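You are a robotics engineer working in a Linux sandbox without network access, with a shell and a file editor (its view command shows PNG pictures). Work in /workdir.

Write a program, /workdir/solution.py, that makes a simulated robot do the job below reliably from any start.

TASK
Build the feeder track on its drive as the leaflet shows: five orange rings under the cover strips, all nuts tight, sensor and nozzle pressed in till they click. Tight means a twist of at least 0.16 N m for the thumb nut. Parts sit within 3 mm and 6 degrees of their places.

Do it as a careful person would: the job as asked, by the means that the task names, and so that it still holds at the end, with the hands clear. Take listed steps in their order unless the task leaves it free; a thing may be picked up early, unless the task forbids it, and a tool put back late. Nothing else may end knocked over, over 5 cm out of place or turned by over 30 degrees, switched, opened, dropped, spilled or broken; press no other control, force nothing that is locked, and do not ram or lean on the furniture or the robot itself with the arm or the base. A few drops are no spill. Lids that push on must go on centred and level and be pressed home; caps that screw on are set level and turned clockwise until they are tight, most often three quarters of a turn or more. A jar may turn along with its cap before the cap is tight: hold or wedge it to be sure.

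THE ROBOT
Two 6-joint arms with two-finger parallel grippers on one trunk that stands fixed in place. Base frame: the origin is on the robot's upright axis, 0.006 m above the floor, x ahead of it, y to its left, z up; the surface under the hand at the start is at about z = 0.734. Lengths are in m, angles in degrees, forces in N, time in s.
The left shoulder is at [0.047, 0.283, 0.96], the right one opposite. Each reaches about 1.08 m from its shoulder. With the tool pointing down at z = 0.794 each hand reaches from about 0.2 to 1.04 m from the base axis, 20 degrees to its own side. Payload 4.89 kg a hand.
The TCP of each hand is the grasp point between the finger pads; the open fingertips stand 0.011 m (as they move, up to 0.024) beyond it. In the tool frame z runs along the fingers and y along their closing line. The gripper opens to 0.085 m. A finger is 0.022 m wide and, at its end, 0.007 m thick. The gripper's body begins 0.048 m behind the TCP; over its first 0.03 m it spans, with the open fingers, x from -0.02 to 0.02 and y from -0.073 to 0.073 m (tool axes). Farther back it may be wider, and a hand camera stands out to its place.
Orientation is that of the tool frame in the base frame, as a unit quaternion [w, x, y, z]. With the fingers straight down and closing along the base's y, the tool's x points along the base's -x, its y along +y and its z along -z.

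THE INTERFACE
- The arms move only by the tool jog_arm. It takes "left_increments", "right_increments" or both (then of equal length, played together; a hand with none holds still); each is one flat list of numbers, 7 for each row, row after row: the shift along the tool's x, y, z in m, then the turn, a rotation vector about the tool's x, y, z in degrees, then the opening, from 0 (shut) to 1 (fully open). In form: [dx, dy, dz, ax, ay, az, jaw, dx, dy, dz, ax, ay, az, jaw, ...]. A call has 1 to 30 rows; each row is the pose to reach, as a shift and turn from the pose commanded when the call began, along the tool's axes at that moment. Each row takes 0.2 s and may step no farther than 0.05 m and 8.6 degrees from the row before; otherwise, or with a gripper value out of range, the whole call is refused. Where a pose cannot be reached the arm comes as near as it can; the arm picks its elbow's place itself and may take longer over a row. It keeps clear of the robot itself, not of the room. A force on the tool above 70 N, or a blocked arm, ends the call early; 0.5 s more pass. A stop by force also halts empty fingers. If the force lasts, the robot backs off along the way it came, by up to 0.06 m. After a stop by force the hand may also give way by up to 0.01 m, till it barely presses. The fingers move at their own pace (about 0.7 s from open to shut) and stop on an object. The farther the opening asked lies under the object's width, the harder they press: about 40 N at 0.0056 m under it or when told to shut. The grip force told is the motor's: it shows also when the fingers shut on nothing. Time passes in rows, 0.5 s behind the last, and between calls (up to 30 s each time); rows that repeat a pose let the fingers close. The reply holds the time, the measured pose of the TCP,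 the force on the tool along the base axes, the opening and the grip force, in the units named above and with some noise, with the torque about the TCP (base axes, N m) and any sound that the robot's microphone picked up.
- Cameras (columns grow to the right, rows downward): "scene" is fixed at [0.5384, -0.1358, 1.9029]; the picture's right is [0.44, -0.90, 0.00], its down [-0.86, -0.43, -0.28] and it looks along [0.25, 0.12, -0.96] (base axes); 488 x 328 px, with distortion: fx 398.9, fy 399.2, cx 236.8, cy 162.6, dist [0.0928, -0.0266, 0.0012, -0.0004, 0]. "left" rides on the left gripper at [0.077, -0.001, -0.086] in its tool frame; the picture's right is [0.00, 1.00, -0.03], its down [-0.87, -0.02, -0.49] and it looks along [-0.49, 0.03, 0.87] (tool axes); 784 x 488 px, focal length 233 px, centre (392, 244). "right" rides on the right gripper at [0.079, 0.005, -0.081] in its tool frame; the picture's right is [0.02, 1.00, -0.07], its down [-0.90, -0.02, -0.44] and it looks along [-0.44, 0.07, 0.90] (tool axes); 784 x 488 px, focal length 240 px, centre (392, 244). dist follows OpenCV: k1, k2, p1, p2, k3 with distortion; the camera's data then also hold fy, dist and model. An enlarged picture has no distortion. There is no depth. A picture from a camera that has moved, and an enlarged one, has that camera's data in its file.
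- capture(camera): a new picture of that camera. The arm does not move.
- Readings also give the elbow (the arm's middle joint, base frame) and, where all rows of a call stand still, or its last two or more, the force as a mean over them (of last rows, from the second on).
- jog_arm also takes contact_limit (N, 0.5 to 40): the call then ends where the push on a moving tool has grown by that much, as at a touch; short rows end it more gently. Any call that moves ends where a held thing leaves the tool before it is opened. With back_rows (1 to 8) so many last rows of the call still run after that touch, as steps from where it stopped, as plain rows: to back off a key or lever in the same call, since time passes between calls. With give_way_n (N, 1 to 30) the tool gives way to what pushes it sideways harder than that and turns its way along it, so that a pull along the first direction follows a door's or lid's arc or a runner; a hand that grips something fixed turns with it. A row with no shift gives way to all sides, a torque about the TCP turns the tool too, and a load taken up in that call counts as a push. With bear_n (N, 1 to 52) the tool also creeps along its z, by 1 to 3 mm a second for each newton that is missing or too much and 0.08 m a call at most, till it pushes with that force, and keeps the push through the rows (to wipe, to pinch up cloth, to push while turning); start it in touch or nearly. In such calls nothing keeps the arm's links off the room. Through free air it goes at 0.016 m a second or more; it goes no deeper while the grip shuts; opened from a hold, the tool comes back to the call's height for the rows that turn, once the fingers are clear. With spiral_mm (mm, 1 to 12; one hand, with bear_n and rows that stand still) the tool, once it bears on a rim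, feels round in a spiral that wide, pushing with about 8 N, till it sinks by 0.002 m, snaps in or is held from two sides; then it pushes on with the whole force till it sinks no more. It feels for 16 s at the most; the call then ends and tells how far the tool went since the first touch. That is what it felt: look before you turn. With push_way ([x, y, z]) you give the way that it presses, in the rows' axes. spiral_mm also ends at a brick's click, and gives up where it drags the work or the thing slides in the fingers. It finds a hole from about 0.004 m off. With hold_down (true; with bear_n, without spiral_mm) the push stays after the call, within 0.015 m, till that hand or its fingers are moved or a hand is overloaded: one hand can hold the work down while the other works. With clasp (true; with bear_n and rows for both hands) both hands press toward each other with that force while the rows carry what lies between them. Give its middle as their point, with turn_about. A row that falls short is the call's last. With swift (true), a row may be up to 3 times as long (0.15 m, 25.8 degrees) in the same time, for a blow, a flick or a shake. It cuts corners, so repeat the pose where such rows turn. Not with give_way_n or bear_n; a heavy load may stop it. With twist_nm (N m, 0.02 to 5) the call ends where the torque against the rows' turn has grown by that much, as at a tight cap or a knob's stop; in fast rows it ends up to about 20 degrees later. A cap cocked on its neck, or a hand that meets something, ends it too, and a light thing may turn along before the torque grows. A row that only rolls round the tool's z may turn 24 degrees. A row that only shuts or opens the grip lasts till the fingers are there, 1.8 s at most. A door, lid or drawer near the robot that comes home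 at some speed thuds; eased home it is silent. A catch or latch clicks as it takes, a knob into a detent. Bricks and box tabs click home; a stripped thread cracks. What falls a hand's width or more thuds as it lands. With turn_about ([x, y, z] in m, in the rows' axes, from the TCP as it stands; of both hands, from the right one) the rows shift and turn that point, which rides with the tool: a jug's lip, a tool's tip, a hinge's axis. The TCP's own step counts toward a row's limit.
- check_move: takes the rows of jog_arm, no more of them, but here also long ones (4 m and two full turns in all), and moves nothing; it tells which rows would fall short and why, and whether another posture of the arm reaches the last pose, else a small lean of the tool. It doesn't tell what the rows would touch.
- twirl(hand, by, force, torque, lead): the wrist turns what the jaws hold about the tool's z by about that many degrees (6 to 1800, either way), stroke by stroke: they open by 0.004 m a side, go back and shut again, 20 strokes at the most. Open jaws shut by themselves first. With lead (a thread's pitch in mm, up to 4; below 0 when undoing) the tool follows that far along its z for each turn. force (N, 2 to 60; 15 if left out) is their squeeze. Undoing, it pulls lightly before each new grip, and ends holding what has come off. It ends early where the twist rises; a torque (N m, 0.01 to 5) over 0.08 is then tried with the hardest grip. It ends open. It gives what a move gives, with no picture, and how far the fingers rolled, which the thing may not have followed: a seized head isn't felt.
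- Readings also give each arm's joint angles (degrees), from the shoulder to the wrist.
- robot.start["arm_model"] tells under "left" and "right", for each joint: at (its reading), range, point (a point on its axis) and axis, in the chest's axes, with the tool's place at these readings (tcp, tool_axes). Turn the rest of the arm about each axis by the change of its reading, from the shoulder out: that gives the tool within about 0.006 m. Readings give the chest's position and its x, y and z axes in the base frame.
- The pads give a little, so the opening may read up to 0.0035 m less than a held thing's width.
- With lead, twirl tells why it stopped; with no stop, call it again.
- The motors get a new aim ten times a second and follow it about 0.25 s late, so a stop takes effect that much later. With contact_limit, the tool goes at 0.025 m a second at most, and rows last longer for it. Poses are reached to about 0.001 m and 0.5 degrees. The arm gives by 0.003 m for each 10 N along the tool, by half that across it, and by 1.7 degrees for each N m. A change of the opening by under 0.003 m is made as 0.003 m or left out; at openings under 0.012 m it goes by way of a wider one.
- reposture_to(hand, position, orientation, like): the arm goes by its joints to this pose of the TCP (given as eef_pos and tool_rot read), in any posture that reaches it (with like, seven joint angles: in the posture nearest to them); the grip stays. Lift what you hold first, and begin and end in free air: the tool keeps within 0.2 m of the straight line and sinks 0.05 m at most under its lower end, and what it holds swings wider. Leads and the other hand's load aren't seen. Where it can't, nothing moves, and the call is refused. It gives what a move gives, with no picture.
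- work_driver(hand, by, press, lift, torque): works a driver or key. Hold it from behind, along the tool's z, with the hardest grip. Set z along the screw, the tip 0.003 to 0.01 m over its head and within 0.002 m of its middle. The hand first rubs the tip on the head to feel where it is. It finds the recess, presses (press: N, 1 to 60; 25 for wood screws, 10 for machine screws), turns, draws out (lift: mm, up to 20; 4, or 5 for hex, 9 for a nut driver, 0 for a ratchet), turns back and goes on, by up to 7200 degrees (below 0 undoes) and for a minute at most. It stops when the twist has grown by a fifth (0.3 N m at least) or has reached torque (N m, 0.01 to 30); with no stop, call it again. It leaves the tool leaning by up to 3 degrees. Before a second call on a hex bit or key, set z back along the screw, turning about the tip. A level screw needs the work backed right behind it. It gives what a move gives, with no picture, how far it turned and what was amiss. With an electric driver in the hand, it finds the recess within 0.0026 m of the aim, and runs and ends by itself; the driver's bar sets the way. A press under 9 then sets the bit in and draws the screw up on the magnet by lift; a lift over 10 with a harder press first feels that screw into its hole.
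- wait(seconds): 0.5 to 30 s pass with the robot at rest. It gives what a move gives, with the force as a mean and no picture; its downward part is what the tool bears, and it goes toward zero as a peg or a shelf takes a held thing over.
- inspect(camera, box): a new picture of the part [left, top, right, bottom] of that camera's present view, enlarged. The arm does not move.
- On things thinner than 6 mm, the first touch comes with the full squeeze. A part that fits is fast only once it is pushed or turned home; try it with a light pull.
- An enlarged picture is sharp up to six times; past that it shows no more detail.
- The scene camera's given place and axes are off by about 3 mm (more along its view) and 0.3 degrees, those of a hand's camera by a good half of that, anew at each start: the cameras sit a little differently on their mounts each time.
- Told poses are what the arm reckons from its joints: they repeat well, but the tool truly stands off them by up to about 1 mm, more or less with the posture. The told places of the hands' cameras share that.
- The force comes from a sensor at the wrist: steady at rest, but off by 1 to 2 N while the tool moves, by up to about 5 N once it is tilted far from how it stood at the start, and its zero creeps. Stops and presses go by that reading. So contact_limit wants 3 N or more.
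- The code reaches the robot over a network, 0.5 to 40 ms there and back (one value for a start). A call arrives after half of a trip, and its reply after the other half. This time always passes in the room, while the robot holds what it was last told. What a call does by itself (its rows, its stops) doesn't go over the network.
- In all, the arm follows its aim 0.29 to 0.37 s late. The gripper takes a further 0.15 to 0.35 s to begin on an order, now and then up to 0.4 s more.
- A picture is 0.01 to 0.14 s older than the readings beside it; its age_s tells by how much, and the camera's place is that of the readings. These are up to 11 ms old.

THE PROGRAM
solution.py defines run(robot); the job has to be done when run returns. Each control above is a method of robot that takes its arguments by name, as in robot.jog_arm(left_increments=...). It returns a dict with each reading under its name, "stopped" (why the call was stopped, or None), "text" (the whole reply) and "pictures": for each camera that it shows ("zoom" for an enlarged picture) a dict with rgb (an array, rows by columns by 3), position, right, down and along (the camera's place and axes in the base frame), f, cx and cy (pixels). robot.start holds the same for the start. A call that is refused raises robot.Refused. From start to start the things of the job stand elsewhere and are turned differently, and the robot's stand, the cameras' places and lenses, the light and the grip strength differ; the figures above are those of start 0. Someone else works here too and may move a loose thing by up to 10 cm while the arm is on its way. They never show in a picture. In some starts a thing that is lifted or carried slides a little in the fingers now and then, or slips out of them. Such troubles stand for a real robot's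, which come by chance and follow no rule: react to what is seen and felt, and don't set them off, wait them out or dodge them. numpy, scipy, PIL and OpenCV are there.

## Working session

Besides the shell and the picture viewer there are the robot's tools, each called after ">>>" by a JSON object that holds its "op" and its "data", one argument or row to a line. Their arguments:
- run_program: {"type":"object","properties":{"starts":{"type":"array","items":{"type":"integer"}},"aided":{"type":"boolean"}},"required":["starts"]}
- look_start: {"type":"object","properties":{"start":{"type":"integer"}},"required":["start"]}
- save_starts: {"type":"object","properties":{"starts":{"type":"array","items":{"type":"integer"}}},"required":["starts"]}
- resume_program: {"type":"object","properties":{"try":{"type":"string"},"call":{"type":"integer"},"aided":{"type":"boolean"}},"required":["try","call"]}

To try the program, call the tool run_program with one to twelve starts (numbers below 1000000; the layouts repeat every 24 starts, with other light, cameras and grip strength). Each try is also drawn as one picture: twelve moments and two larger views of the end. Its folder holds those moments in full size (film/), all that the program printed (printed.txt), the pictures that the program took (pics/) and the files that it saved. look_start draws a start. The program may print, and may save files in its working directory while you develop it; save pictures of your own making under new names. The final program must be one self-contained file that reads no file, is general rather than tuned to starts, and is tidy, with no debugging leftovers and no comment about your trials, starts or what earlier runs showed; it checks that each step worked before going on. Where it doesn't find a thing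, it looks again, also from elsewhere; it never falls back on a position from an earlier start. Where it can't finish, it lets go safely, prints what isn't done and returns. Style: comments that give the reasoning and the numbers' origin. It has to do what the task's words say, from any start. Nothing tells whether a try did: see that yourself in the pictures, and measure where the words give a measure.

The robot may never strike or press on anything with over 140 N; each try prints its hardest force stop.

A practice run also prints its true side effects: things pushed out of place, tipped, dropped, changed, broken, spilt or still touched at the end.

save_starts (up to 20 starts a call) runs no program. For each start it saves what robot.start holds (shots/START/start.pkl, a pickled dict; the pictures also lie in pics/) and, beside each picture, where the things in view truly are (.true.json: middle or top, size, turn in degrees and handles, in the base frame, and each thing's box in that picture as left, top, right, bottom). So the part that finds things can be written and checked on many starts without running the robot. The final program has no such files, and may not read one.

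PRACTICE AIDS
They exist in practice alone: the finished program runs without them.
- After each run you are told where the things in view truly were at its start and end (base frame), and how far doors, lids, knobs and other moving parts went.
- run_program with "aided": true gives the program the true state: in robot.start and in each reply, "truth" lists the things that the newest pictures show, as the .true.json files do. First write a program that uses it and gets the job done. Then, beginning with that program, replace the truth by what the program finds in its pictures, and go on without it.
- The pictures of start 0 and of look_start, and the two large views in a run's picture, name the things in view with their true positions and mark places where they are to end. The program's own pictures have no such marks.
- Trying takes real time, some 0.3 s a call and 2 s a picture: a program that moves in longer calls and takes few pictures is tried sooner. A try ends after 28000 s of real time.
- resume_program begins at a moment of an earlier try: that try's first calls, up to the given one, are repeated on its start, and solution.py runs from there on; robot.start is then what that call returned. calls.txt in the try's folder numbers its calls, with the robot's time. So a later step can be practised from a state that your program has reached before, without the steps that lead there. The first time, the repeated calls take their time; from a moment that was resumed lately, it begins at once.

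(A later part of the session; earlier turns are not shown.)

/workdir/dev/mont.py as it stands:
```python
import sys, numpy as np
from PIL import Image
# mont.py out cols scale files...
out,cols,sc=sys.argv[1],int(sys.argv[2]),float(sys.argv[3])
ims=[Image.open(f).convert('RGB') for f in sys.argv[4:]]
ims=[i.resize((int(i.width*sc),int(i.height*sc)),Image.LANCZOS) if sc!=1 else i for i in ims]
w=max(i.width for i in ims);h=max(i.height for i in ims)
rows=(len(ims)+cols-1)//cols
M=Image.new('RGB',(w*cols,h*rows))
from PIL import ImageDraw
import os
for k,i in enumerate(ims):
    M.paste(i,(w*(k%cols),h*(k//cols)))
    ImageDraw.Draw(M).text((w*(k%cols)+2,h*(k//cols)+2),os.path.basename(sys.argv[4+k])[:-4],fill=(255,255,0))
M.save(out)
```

View /tmp/e157.png

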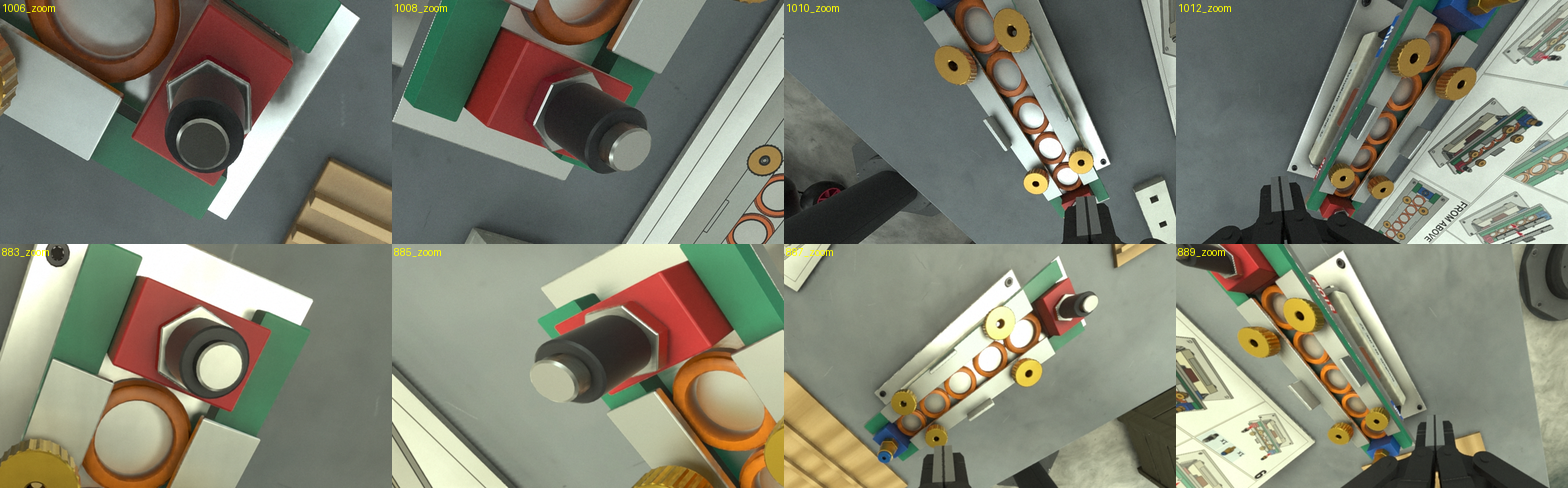

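>>> {"op": "run_program", "data": {
  "starts": [160,161,162,163,164,165,166,167]
}}

```text
start 160: the program ran to its end; ended at 1644 s after 828 calls; force stops 0; side effects: none; picture: runs/052_start160/film.png
truly, at the start (base frame, m): track bed middle [0.989, -0.156, 0.758], turned 56.0 degrees; guide rail middle [0.943, -0.129, 0.759], turned 55.0 degrees; cover strip middle [0.749, -0.141, 0.754], turned -1.0 degrees; guide rail middle [0.904, -0.109, 0.759], turned 58.0 degrees; cover strip middle [0.645, -0.373, 0.75], turned 65.0 degrees; stop block middle [0.874, -0.472, 0.756], turned -147.0 degrees; air block middle [0.788, -0.703, 0.756], turned -34.0 degrees; trial ring middle [0.591, -0.565, 0.759], turned 66.0 degrees; trial ring middle [0.574, -0.608, 0.759], turned 47.0 degrees; trial ring middle [0.548, -0.657, 0.759], turned 66.0 degrees; trial ring middle [0.535, -0.701, 0.759], turned 72.0 degrees; trial ring middle [0.508, -0.744, 0.759], turned -117.0 degrees; queue sensor middle [0.805, -0.507, 0.749], turned -131.0 degrees; blast nozzle middle [0.578, -0.812, 0.749], turned 61.0 degrees; thumb nut middle [0.497, -0.647, 0.75], turned -50.0 degrees; thumb nut middle [0.687, -0.844, 0.75], turned -119.0 degrees
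truly, at the end (base frame, m): track bed middle [0.756, -0.398, 0.819], turned -122.0 degrees; guide rail middle [0.774, -0.409, 0.827], turned -122.0 degrees; cover strip middle [0.739, -0.387, 0.84], turned -121.0 degrees; guide rail middle [0.737, -0.386, 0.827], turned 59.0 degrees; cover strip middle [0.773, -0.408, 0.84], turned 58.0 degrees; stop block middle [0.709, -0.474, 0.83], turned -122.0 degrees; air block middle [0.803, -0.322, 0.83], turned 58.0 degrees; trial ring middle [0.722, -0.451, 0.826], turned 30.0 degrees; trial ring middle [0.739, -0.424, 0.826], turned -104.0 degrees; trial ring middle [0.756, -0.398, 0.826], turned -85.0 degrees; trial ring middle [0.772, -0.371, 0.826], turned -71.0 degrees; trial ring middle [0.788, -0.344, 0.826], turned 98.0 degrees; queue sensor middle [0.709, -0.474, 0.851], turned -2.0 degrees; blast nozzle middle [0.803, -0.322, 0.849], turned -1.0 degrees; thumb nut middle [0.712, -0.426, 0.842], turned -3.0 degrees; thumb nut middle [0.762, -0.346, 0.842], turned 32.0 degrees
thumb nut 2: the part was not where it had been
The feeder track is built.

start 161: the program ran to its end; ended at 1902 s after 938 calls; force stops 0; side effects: none; picture: runs/052_start161/film.png
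truly, at the start (base frame, m): track bed middle [1.013, 0.054, 0.766], turned 120.0 degrees; guide rail middle [0.925, 0.048, 0.767], turned 106.0 degrees; cover strip middle [0.806, -0.096, 0.765], turned -54.0 degrees; guide rail middle [0.87, 0.04, 0.767], turned -66.0 degrees; cover strip middle [0.752, 0.075, 0.764], turned 56.0 degrees; stop block middle [1.029, -0.201, 0.764], turned 1.0 degrees; air block middle [0.961, -0.469, 0.764], turned 155.0 degrees; trial ring middle [0.735, -0.435, 0.766], turned 71.0 degrees; trial ring middle [0.733, -0.485, 0.766], turned -71.0 degrees; trial ring middle [0.723, -0.535, 0.766], turned -104.0 degrees; trial ring middle [0.705, -0.589, 0.766], turned 84.0 degrees; trial ring middle [0.7, -0.639, 0.766], turned -112.0 degrees; queue sensor middle [0.597, -0.637, 0.757], turned 151.0 degrees; blast nozzle middle [0.933, -0.699, 0.757], turned 72.0 degrees; thumb nut middle [0.663, -0.271, 0.758], turned -128.0 degrees; thumb nut middle [0.705, -0.361, 0.758], turned 87.0 degrees
truly, at the end (base frame, m): track bed middle [0.843, -0.275, 0.83], turned -104.0 degrees; guide rail middle [0.821, -0.27, 0.838], turned -104.0 degrees; cover strip middle [0.863, -0.28, 0.851], turned 76.0 degrees; guide rail middle [0.865, -0.28, 0.838], turned -104.0 degrees; cover strip middle [0.823, -0.271, 0.851], turned -104.0 degrees; stop block middle [0.821, -0.364, 0.841], turned -104.0 degrees; air block middle [0.865, -0.185, 0.841], turned -104.0 degrees; trial ring middle [0.827, -0.338, 0.837], turned 56.0 degrees; trial ring middle [0.834, -0.308, 0.837], turned -83.0 degrees; trial ring middle [0.842, -0.277, 0.837], turned -117.0 degrees; trial ring middle [0.849, -0.246, 0.837], turned 77.0 degrees; trial ring middle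 [0.857, -0.215, 0.837], turned 111.0 degrees; queue sensor middle [0.821, -0.364, 0.863], turned 16.0 degrees; blast nozzle middle [0.865, -0.185, 0.861], turned 16.0 degrees; thumb nut middle [0.876, -0.233, 0.854], turned 115.0 degrees; thumb nut middle [0.853, -0.328, 0.854], turned -27.0 degrees
cover strip 1: something is in the hand's way
cover strip 2: the part was not where it had been
The feeder track is built.

start 162: the program ran to its end; ended at 2046 s after 904 calls; force stops 0; side effects: none; picture: runs/052_start162/film.png
truly, at the start (base frame, m): track bed middle [0.93, 0.325, 0.761], turned 78.0 degrees; guide rail middle [0.85, 0.298, 0.762], turned 81.0 degrees; cover strip middle [0.736, 0.342, 0.766], turned 111.0 degrees; guide rail middle [0.797, 0.305, 0.762], turned 84.0 degrees; cover strip middle [0.731, 0.158, 0.756], turned 80.0 degrees; stop block middle [0.739, -0.308, 0.759], turned -127.0 degrees; air block middle [0.86, -0.435, 0.759], turned -28.0 degrees; trial ring middle [0.8, -0.151, 0.761], turned 75.0 degrees; trial ring middle [0.811, -0.2, 0.761], turned -77.0 degrees; trial ring middle [0.814, -0.261, 0.761], turned 79.0 degrees; trial ring middle [0.827, -0.314, 0.761], turned -101.0 degrees; trial ring middle [0.831, -0.362, 0.761], turned 100.0 degrees; queue sensor middle [0.931, 0.107, 0.752], turned 118.0 degrees; blast nozzle middle [1.015, 0.0, 0.752], turned -131.0 degrees; thumb nut middle [0.769, -0.014, 0.752], turned -131.0 degrees; thumb nut middle [0.745, 0.034, 0.752], turned 168.0 degrees
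truly, at the end (base frame, m): track bed middle [0.838, 0.044, 0.823], turned -81.0 degrees; guide rail middle [0.861, 0.048, 0.831], turned 99.0 degrees; cover strip middle [0.819, 0.041, 0.844], turned -81.0 degrees; guide rail middle [0.816, 0.041, 0.831], turned 99.0 degrees; cover strip middle [0.858, 0.047, 0.844], turned 99.0 degrees; stop block middle [0.852, -0.044, 0.833], turned -81.0 degrees; air block middle [0.824, 0.133, 0.833], turned 99.0 degrees; trial ring middle [0.848, -0.019, 0.83], turned 84.0 degrees; trial ring middle [0.843, 0.013, 0.83], turned -69.0 degrees; trial ring middle [0.838, 0.044, 0.83], turned 90.0 degrees; trial ring middle [0.833, 0.075, 0.83], turned -131.0 degrees; trial ring middle [0.828, 0.107, 0.83], turned 107.0 degrees; queue sensor middle [0.852, -0.044, 0.855], turned 39.0 degrees; blast nozzle middle [0.824, 0.133, 0.853], turned -21.0 degrees; thumb nut middle [0.868, 0.001, 0.846], turned 157.0 degrees; thumb nut middle [0.853, 0.095, 0.846], turned 151.0 degrees
The feeder track is built.

start 163: the program ran to its end; ended at 1807 s after 842 calls; force stops 0; side effects: none; picture: runs/052_start163/film.png
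truly, at the start (base frame, m): track bed middle [0.962, 0.33, 0.764], turned 82.0 degrees; guide rail middle [0.876, 0.285, 0.765], turned 87.0 degrees; cover strip middle [0.797, 0.187, 0.766], turned -93.0 degrees; guide rail middle [0.827, 0.298, 0.765], turned 97.0 degrees; cover strip middle [0.649, 0.336, 0.755], turned -100.0 degrees; stop block middle [0.791, 0.069, 0.761], turned 169.0 degrees; air block middle [0.63, -0.229, 0.761], turned -2.0 degrees; trial ring middle [0.852, -0.183, 0.763], turned 96.0 degrees; trial ring middle [0.854, -0.24, 0.763], turned 91.0 degrees; trial ring middle [0.855, -0.288, 0.763], turned -19.0 degrees; trial ring middle [0.855, -0.335, 0.763], turned 161.0 degrees; trial ring middle [0.855, -0.395, 0.763], turned 93.0 degrees; queue sensor middle [0.86, -0.48, 0.754], turned 170.0 degrees; blast nozzle middle [0.74, -0.259, 0.753], turned 80.0 degrees; thumb nut middle [0.989, -0.023, 0.754], turned -164.0 degrees; thumb nut middle [0.75, -0.197, 0.754], turned 114.0 degrees
truly, at the end (base frame, m): track bed middle [0.846, 0.001, 0.829], turned -90.0 degrees; guide rail middle [0.87, 0.001, 0.838], turned -90.0 degrees; cover strip middle [0.868, 0.002, 0.852], turned 90.0 degrees; guide rail middle [0.823, 0.001, 0.838], turned -90.0 degrees; cover strip middle [0.825, 0.001, 0.852], turned -90.0 degrees; stop block middle [0.847, -0.095, 0.84], turned 90.0 degrees; air block middle [0.846, 0.098, 0.84], turned 90.0 degrees; trial ring middle [0.847, -0.067, 0.837], turned 92.0 degrees; trial ring middle [0.846, -0.033, 0.837], turned 90.0 degrees; trial ring middle [0.846, 0.001, 0.837], turned -18.0 degrees; trial ring middle [0.846, 0.035, 0.837], turned -90.0 degrees; trial ring middle [0.847, 0.069, 0.837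], turned 89.0 degrees; queue sensor middle [0.847, -0.095, 0.864], turned -160.0 degrees; blast nozzle middle [0.846, 0.098, 0.862], turned 150.0 degrees; thumb nut middle [0.87, -0.05, 0.854], turned -155.0 degrees; thumb nut middle [0.823, 0.052, 0.854], turned 13.0 degrees
making room: the part has been moved
The feeder track is built.

start 164: the program ran to its end; ended at 1790 s after 885 calls; force stops 0; side effects: none; picture: runs/052_start164/film.png
truly, at the start (base frame, m): track bed middle [0.882, 0.241, 0.763], turned 105.0 degrees; guide rail middle [0.801, 0.231, 0.764], turned 109.0 degrees; cover strip middle [0.652, -0.005, 0.754], turned 157.0 degrees; guide rail middle [0.763, 0.232, 0.764], turned 109.0 degrees; cover strip middle [0.814, 0.074, 0.754], turned 1.0 degrees; stop block middle [0.929, -0.07, 0.761], turned -67.0 degrees; air block middle [0.817, -0.558, 0.761], turned 15.0 degrees; trial ring middle [0.781, -0.332, 0.763], turned 103.0 degrees; trial ring middle [0.743, -0.363, 0.763], turned 7.0 degrees; trial ring middle [0.714, -0.401, 0.763], turned -63.0 degrees; trial ring middle [0.676, -0.443, 0.763], turned 115.0 degrees; trial ring middle [0.639, -0.479, 0.763], turned -148.0 degrees; queue sensor middle [0.842, -0.362, 0.753], turned 145.0 degrees; blast nozzle middle [0.934, -0.181, 0.753], turned -143.0 degrees; thumb nut middle [0.649, -0.153, 0.754], turned 63.0 degrees; thumb nut middle [0.713, -0.171, 0.754], turned -74.0 degrees
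truly, at the end (base frame, m): track bed middle [0.812, -0.077, 0.83], turned 91.0 degrees; guide rail middle [0.836, -0.076, 0.839], turned -89.0 degrees; cover strip middle [0.79, -0.078, 0.853], turned -89.0 degrees; guide rail middle [0.788, -0.078, 0.839], turned -89.0 degrees; cover strip middle [0.834, -0.077, 0.853], turned 91.0 degrees; stop block middle [0.814, -0.175, 0.841], turned 91.0 degrees; air block middle [0.809, 0.02, 0.841], turned 91.0 degrees; trial ring middle [0.814, -0.146, 0.838], turned -51.0 degrees; trial ring middle [0.812, -0.112, 0.838], turned 10.0 degrees; trial ring middle [0.811, -0.078, 0.838], turned -60.0 degrees; trial ring middle [0.811, -0.043, 0.838], turned 127.0 degrees; trial ring middle [0.81, -0.008, 0.838], turned -160.0 degrees; queue sensor middle [0.814, -0.175, 0.865], turned -179.0 degrees; blast nozzle middle [0.809, 0.02, 0.863], turned 150.0 degrees; thumb nut middle [0.835, -0.025, 0.855], turned -63.0 degrees; thumb nut middle [0.837, -0.128, 0.855], turned -161.0 degrees
air block: a part slipped out of the fingers
thumb nut 2: a part slipped out of the fingers
thumb nut 3: the part was not where it had been
The feeder track is built.

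start 165: the program ran to its end; ended at 1703 s after 811 calls; force stops 0; side effects: none; picture: runs/052_start165/film.png
truly, at the start (base frame, m): track bed middle [0.903, 0.279, 0.757], turned 104.0 degrees; guide rail middle [0.816, 0.27, 0.758], turned 88.0 degrees; cover strip middle [0.741, 0.079, 0.752], turned -48.0 degrees; guide rail middle [0.754, 0.304, 0.758], turned 89.0 degrees; cover strip middle [0.649, 0.343, 0.754], turned 177.0 degrees; stop block middle [0.966, -0.103, 0.754], turned -52.0 degrees; air block middle [0.767, -0.259, 0.754], turned 108.0 degrees; trial ring middle [0.833, -0.251, 0.756], turned 92.0 degrees; trial ring middle [0.852, -0.294, 0.756], turned 170.0 degrees; trial ring middle [0.85, -0.342, 0.756], turned -157.0 degrees; trial ring middle [0.854, -0.402, 0.756], turned 101.0 degrees; trial ring middle [0.861, -0.448, 0.756], turned -119.0 degrees; queue sensor middle [0.756, -0.182, 0.747], turned 45.0 degrees; blast nozzle middle [0.753, -0.308, 0.747], turned -110.0 degrees; thumb nut middle [0.942, -0.486, 0.747], turned 58.0 degrees; thumb nut middle [1.047, -0.409, 0.747], turned -26.0 degrees
truly, at the end (base frame, m): track bed middle [0.843, -0.004, 0.823], turned -86.0 degrees; guide rail middle [0.867, -0.002, 0.832], turned 93.0 degrees; cover strip middle [0.865, -0.002, 0.846], turned 94.0 degrees; guide rail middle [0.819, -0.005, 0.832], turned -86.0 degrees; cover strip middle [0.821, -0.005, 0.846], turned -86.0 degrees; stop block middle [0.85, -0.1, 0.835], turned -86.0 degrees; air block middle [0.836, 0.093, 0.835], turned 94.0 degrees; trial ring middle [0.848, -0.072, 0.831], turned 93.0 degrees; trial ring middle [0.845, -0.038, 0.831], turned 171.0 degrees; trial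 ring middle [0.843, -0.004, 0.831], turned -160.0 degrees; trial ring middle [0.84, 0.03, 0.831], turned 102.0 degrees; trial ring middle [0.838, 0.065, 0.831], turned 102.0 degrees; queue sensor middle [0.85, -0.1, 0.858], turned 34.0 degrees; blast nozzle middle [0.836, 0.093, 0.856], turned 64.0 degrees; thumb nut middle [0.816, 0.046, 0.848], turned -113.0 degrees; thumb nut middle [0.823, -0.057, 0.848], turned 160.0 degrees
sensor: the part was not where it had been
The feeder track is built.

start 166: the program ran to its end; ended at 1668 s after 797 calls; force stops 0; side effects: none; picture: runs/052_start166/film.png
truly, at the start (base frame, m): track bed middle [0.925, 0.183, 0.749], turned 90.0 degrees; guide rail middle [0.842, 0.186, 0.749], turned 99.0 degrees; cover strip middle [0.651, 0.212, 0.739], turned -70.0 degrees; guide rail middle [0.799, 0.21, 0.749], turned -73.0 degrees; cover strip middle [0.725, -0.031, 0.739], turned -111.0 degrees; stop block middle [0.785, -0.266, 0.745], turned 96.0 degrees; air block middle [0.932, -0.183, 0.745], turned 167.0 degrees; trial ring middle [0.793, -0.306, 0.749], turned 87.0 degrees; trial ring middle [0.794, -0.361, 0.749], turned 75.0 degrees; trial ring middle [0.798, -0.409, 0.749], turned -102.0 degrees; trial ring middle [0.803, -0.452, 0.749], turned 75.0 degrees; trial ring middle [0.808, -0.504, 0.749], turned 91.0 degrees; queue sensor middle [0.682, -0.527, 0.738], turned -100.0 degrees; blast nozzle middle [0.686, -0.49, 0.738], turned -85.0 degrees; thumb nut middle [0.69, -0.272, 0.739], turned -2.0 degrees; thumb nut middle [0.681, -0.438, 0.739], turned 165.0 degrees
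truly, at the end (base frame, m): track bed middle [0.829, -0.107, 0.807], turned 86.0 degrees; guide rail middle [0.851, -0.109, 0.815], turned 86.0 degrees; cover strip middle [0.81, -0.106, 0.827], turned -94.0 degrees; guide rail middle [0.808, -0.106, 0.815], turned 86.0 degrees; cover strip middle [0.849, -0.109, 0.827], turned 86.0 degrees; stop block middle [0.823, -0.194, 0.817], turned -94.0 degrees; air block middle [0.835, -0.021, 0.817], turned -94.0 degrees; trial ring middle [0.825, -0.169, 0.814], turned 87.0 degrees; trial ring middle [0.827, -0.138, 0.814], turned 158.0 degrees; trial ring middle [0.83, -0.108, 0.814], turned -105.0 degrees; trial ring middle [0.831, -0.077, 0.814], turned 73.0 degrees; trial ring middle [0.834, -0.046, 0.814], turned 86.0 degrees; queue sensor middle [0.823, -0.194, 0.838], turned 25.0 degrees; blast nozzle middle [0.835, -0.021, 0.836], turned 36.0 degrees; thumb nut middle [0.854, -0.063, 0.829], turned 52.0 degrees; thumb nut middle [0.805, -0.153, 0.829], turned -131.0 degrees
The feeder track is built.

start 167: the program ran to its end; ended at 1718 s after 864 calls; force stops 0; side effects: none; picture: runs/052_start167/film.png
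truly, at the start (base frame, m): track bed middle [1.031, 0.167, 0.756], turned 72.0 degrees; guide rail middle [0.962, 0.192, 0.757], turned 71.0 degrees; cover strip middle [0.822, 0.164, 0.756], turned 73.0 degrees; guide rail middle [0.895, 0.213, 0.757], turned 76.0 degrees; cover strip middle [0.734, 0.195, 0.748], turned -88.0 degrees; stop block middle [0.721, -0.209, 0.754], turned -119.0 degrees; air block middle [0.542, -0.403, 0.754], turned -72.0 degrees; trial ring middle [0.729, -0.273, 0.757], turned 41.0 degrees; trial ring middle [0.724, -0.325, 0.757], turned 80.0 degrees; trial ring middle [0.718, -0.377, 0.757], turned 158.0 degrees; trial ring middle [0.703, -0.425, 0.757], turned 85.0 degrees; trial ring middle [0.698, -0.48, 0.757], turned -23.0 degrees; queue sensor middle [0.89, -0.234, 0.747], turned 167.0 degrees; blast nozzle middle [0.935, -0.378, 0.746], turned -117.0 degrees; thumb nut middle [0.658, -0.115, 0.747], turned -4.0 degrees; thumb nut middle [0.867, -0.596, 0.747], turned 67.0 degrees
truly, at the end (base frame, m): track bed middle [0.817, -0.092, 0.82], turned 78.0 degrees; guide rail middle [0.84, -0.097, 0.829], turned 78.0 degrees; cover strip middle [0.838, -0.097, 0.842], turned 78.0 degrees; guide rail middle [0.795, -0.087, 0.829], turned 78.0 degrees; cover strip middle [0.797, -0.088, 0.842], turned -102.0 degrees; stop block middle [0.797, -0.184, 0.831], turned -102.0 degrees; air block middle [0.838, 0.0, 0.831], turned 78.0 degrees; trial ring middle [0.803, -0.158, 0.828], turned 30.0 degrees; trial ring middle [0.811, -0.125, 0.828], turned 72.0 degrees; trial ring middle [0.818, -0.093, 0.828], turned 151.0 degrees; trial ring middle [0.824, -0.061, 0.828], turned 77.0 degrees; trial ring middle [0.832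, -0.028, 0.828], turned -31.0 degrees; queue sensor middle [0.797, -0.184, 0.854], turned -162.0 degrees; blast nozzle middle [0.838, 0.0, 0.852], turned -162.0 degrees; thumb nut middle [0.83, -0.146, 0.845], turned 177.0 degrees; thumb nut middle [0.806, -0.038, 0.845], turned -117.0 degrees
The feeder track is built.
```

```bash
cd /workdir && python3 dev/mont.py /tmp/ends052.png 2 0.8 $(for s in 160 161 162 163 164 165 166 167; do ls runs/052_start$s/pics/*_zoom.png | sort -t/ -k4 -n | tail -1; done); md5sum solution.py runs/05[012]_*/solution.py | cut -c1-32 | sort | uniq -c; echo "slips:"; cat runs/05[012]_*/printed.txt | grep -c slipped; echo "tries with slips:"; grep -l slipped runs/05[012]_*/printed.txt | wc -l; cat runs/05[012]_*/printed.txt | sed 's/^[^:]*: //' | sort | uniq -c; grep -n "in the hand's way" -B12 -A3 solution.py; grep -n "^TIGHT\|^SAFE_TWIST" solution.py; grep -c "log(\|dev_\|#DEV\|pickle\|truth" solution.py
```

```text
     25 7dcba1c6d775cb04f293026c921553bf
slips:
18
tries with slips:
7
     24 The feeder track is built.
     18 a part slipped out of the fingers
      1 something is in the hand's way
      3 the part has been moved
     10 the part was not where it had been
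840-        return self.play(rows + rows[-1:], **options)
841-
842-    def take_bearings(self):
843-        """In free air the reading tells what the robot counts from, but for half a least step."""
844-        distance, degrees = apart(self.pose, self.aim)
845-        self.aim = between(self.aim, self.pose, 1 if distance > MM or degrees > 0.6 else 0.5)
846-
847-    def home_in(self, T):
848-        """Reaches a pose as nearly as the arm can: it makes no step of less than a millimetre."""
849-        for _ in range(4):
850-            self.take_bearings()
851-            if self.approach(T, limit=6) > 2.5 * MM:
852:                raise Trouble("something is in the hand's way")
853-            distance, degrees = apart(self.pose, T)
854-            if distance < 0.7 * MM and degrees < 0.4:
855-                break
2064:TIGHT = 0.16        # N m, as the task asks
2065:SAFE_TWIST = 0.35   # the shut pads slip on a nut at about 0.27 N m; a stronger grip stops here
0
```

View /tmp/ends052.png

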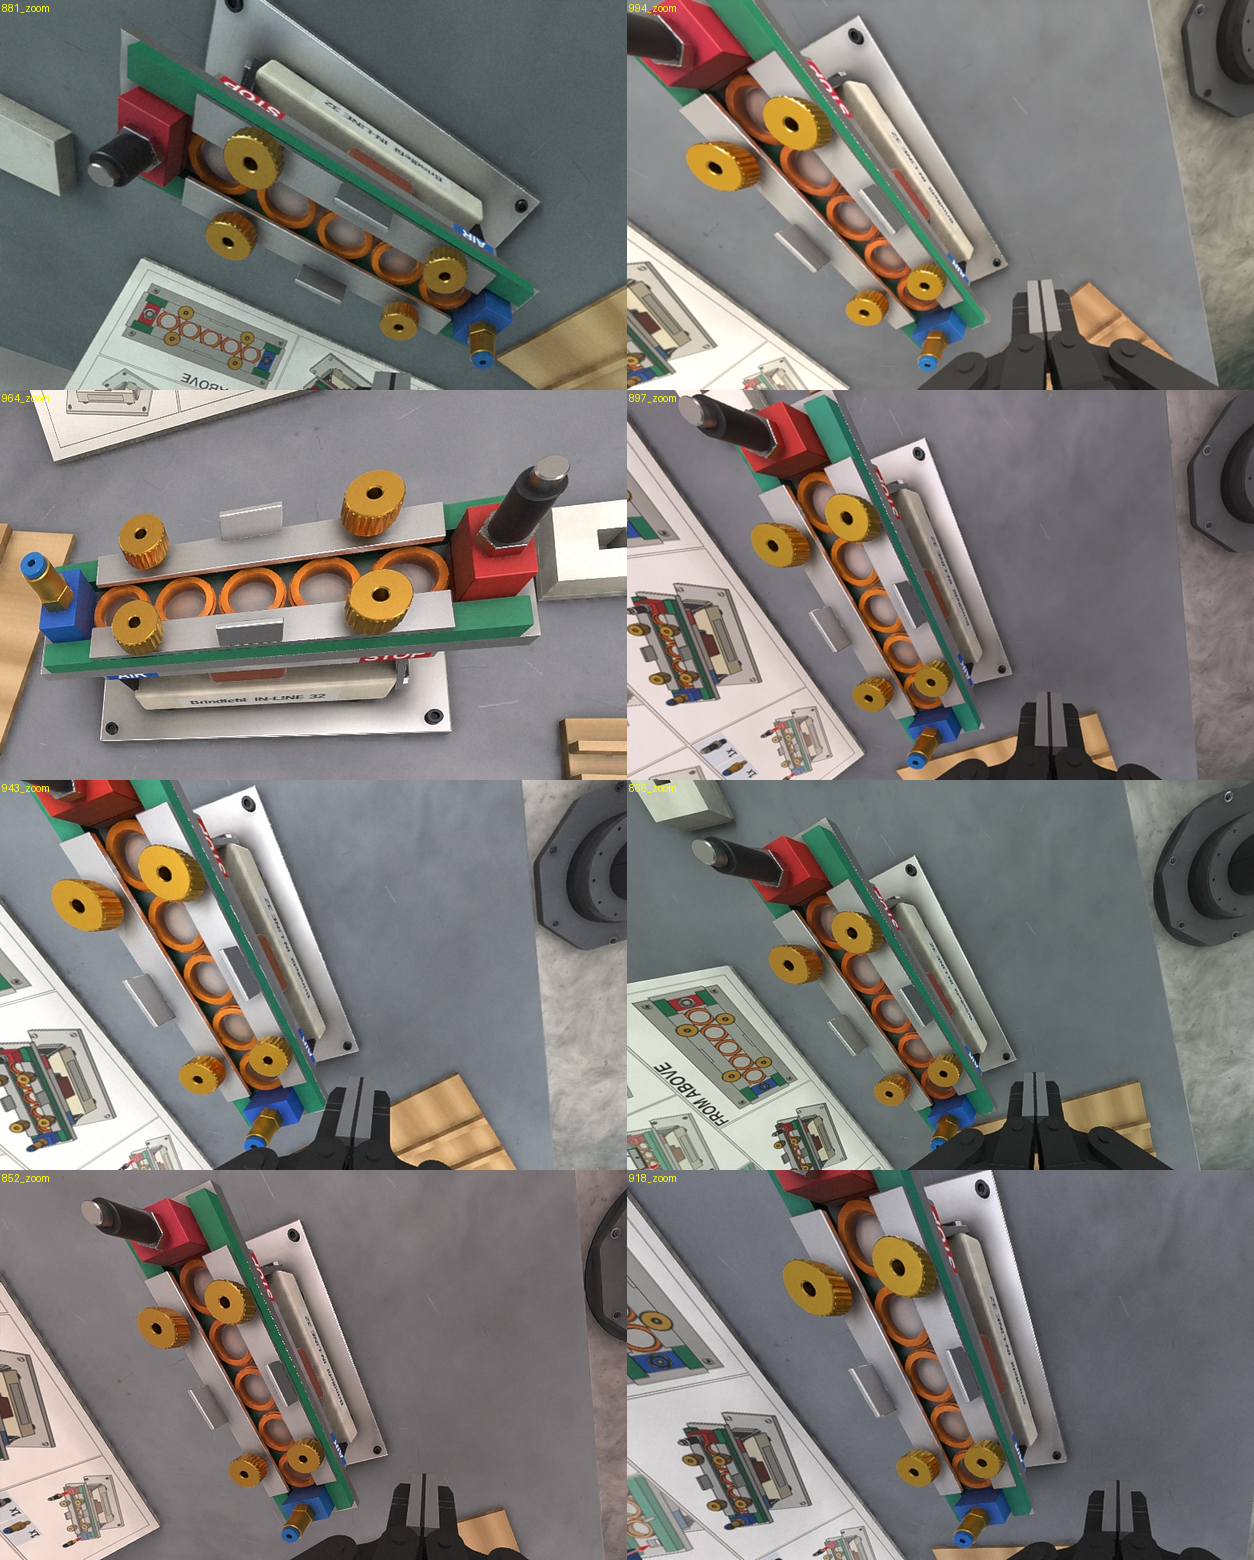

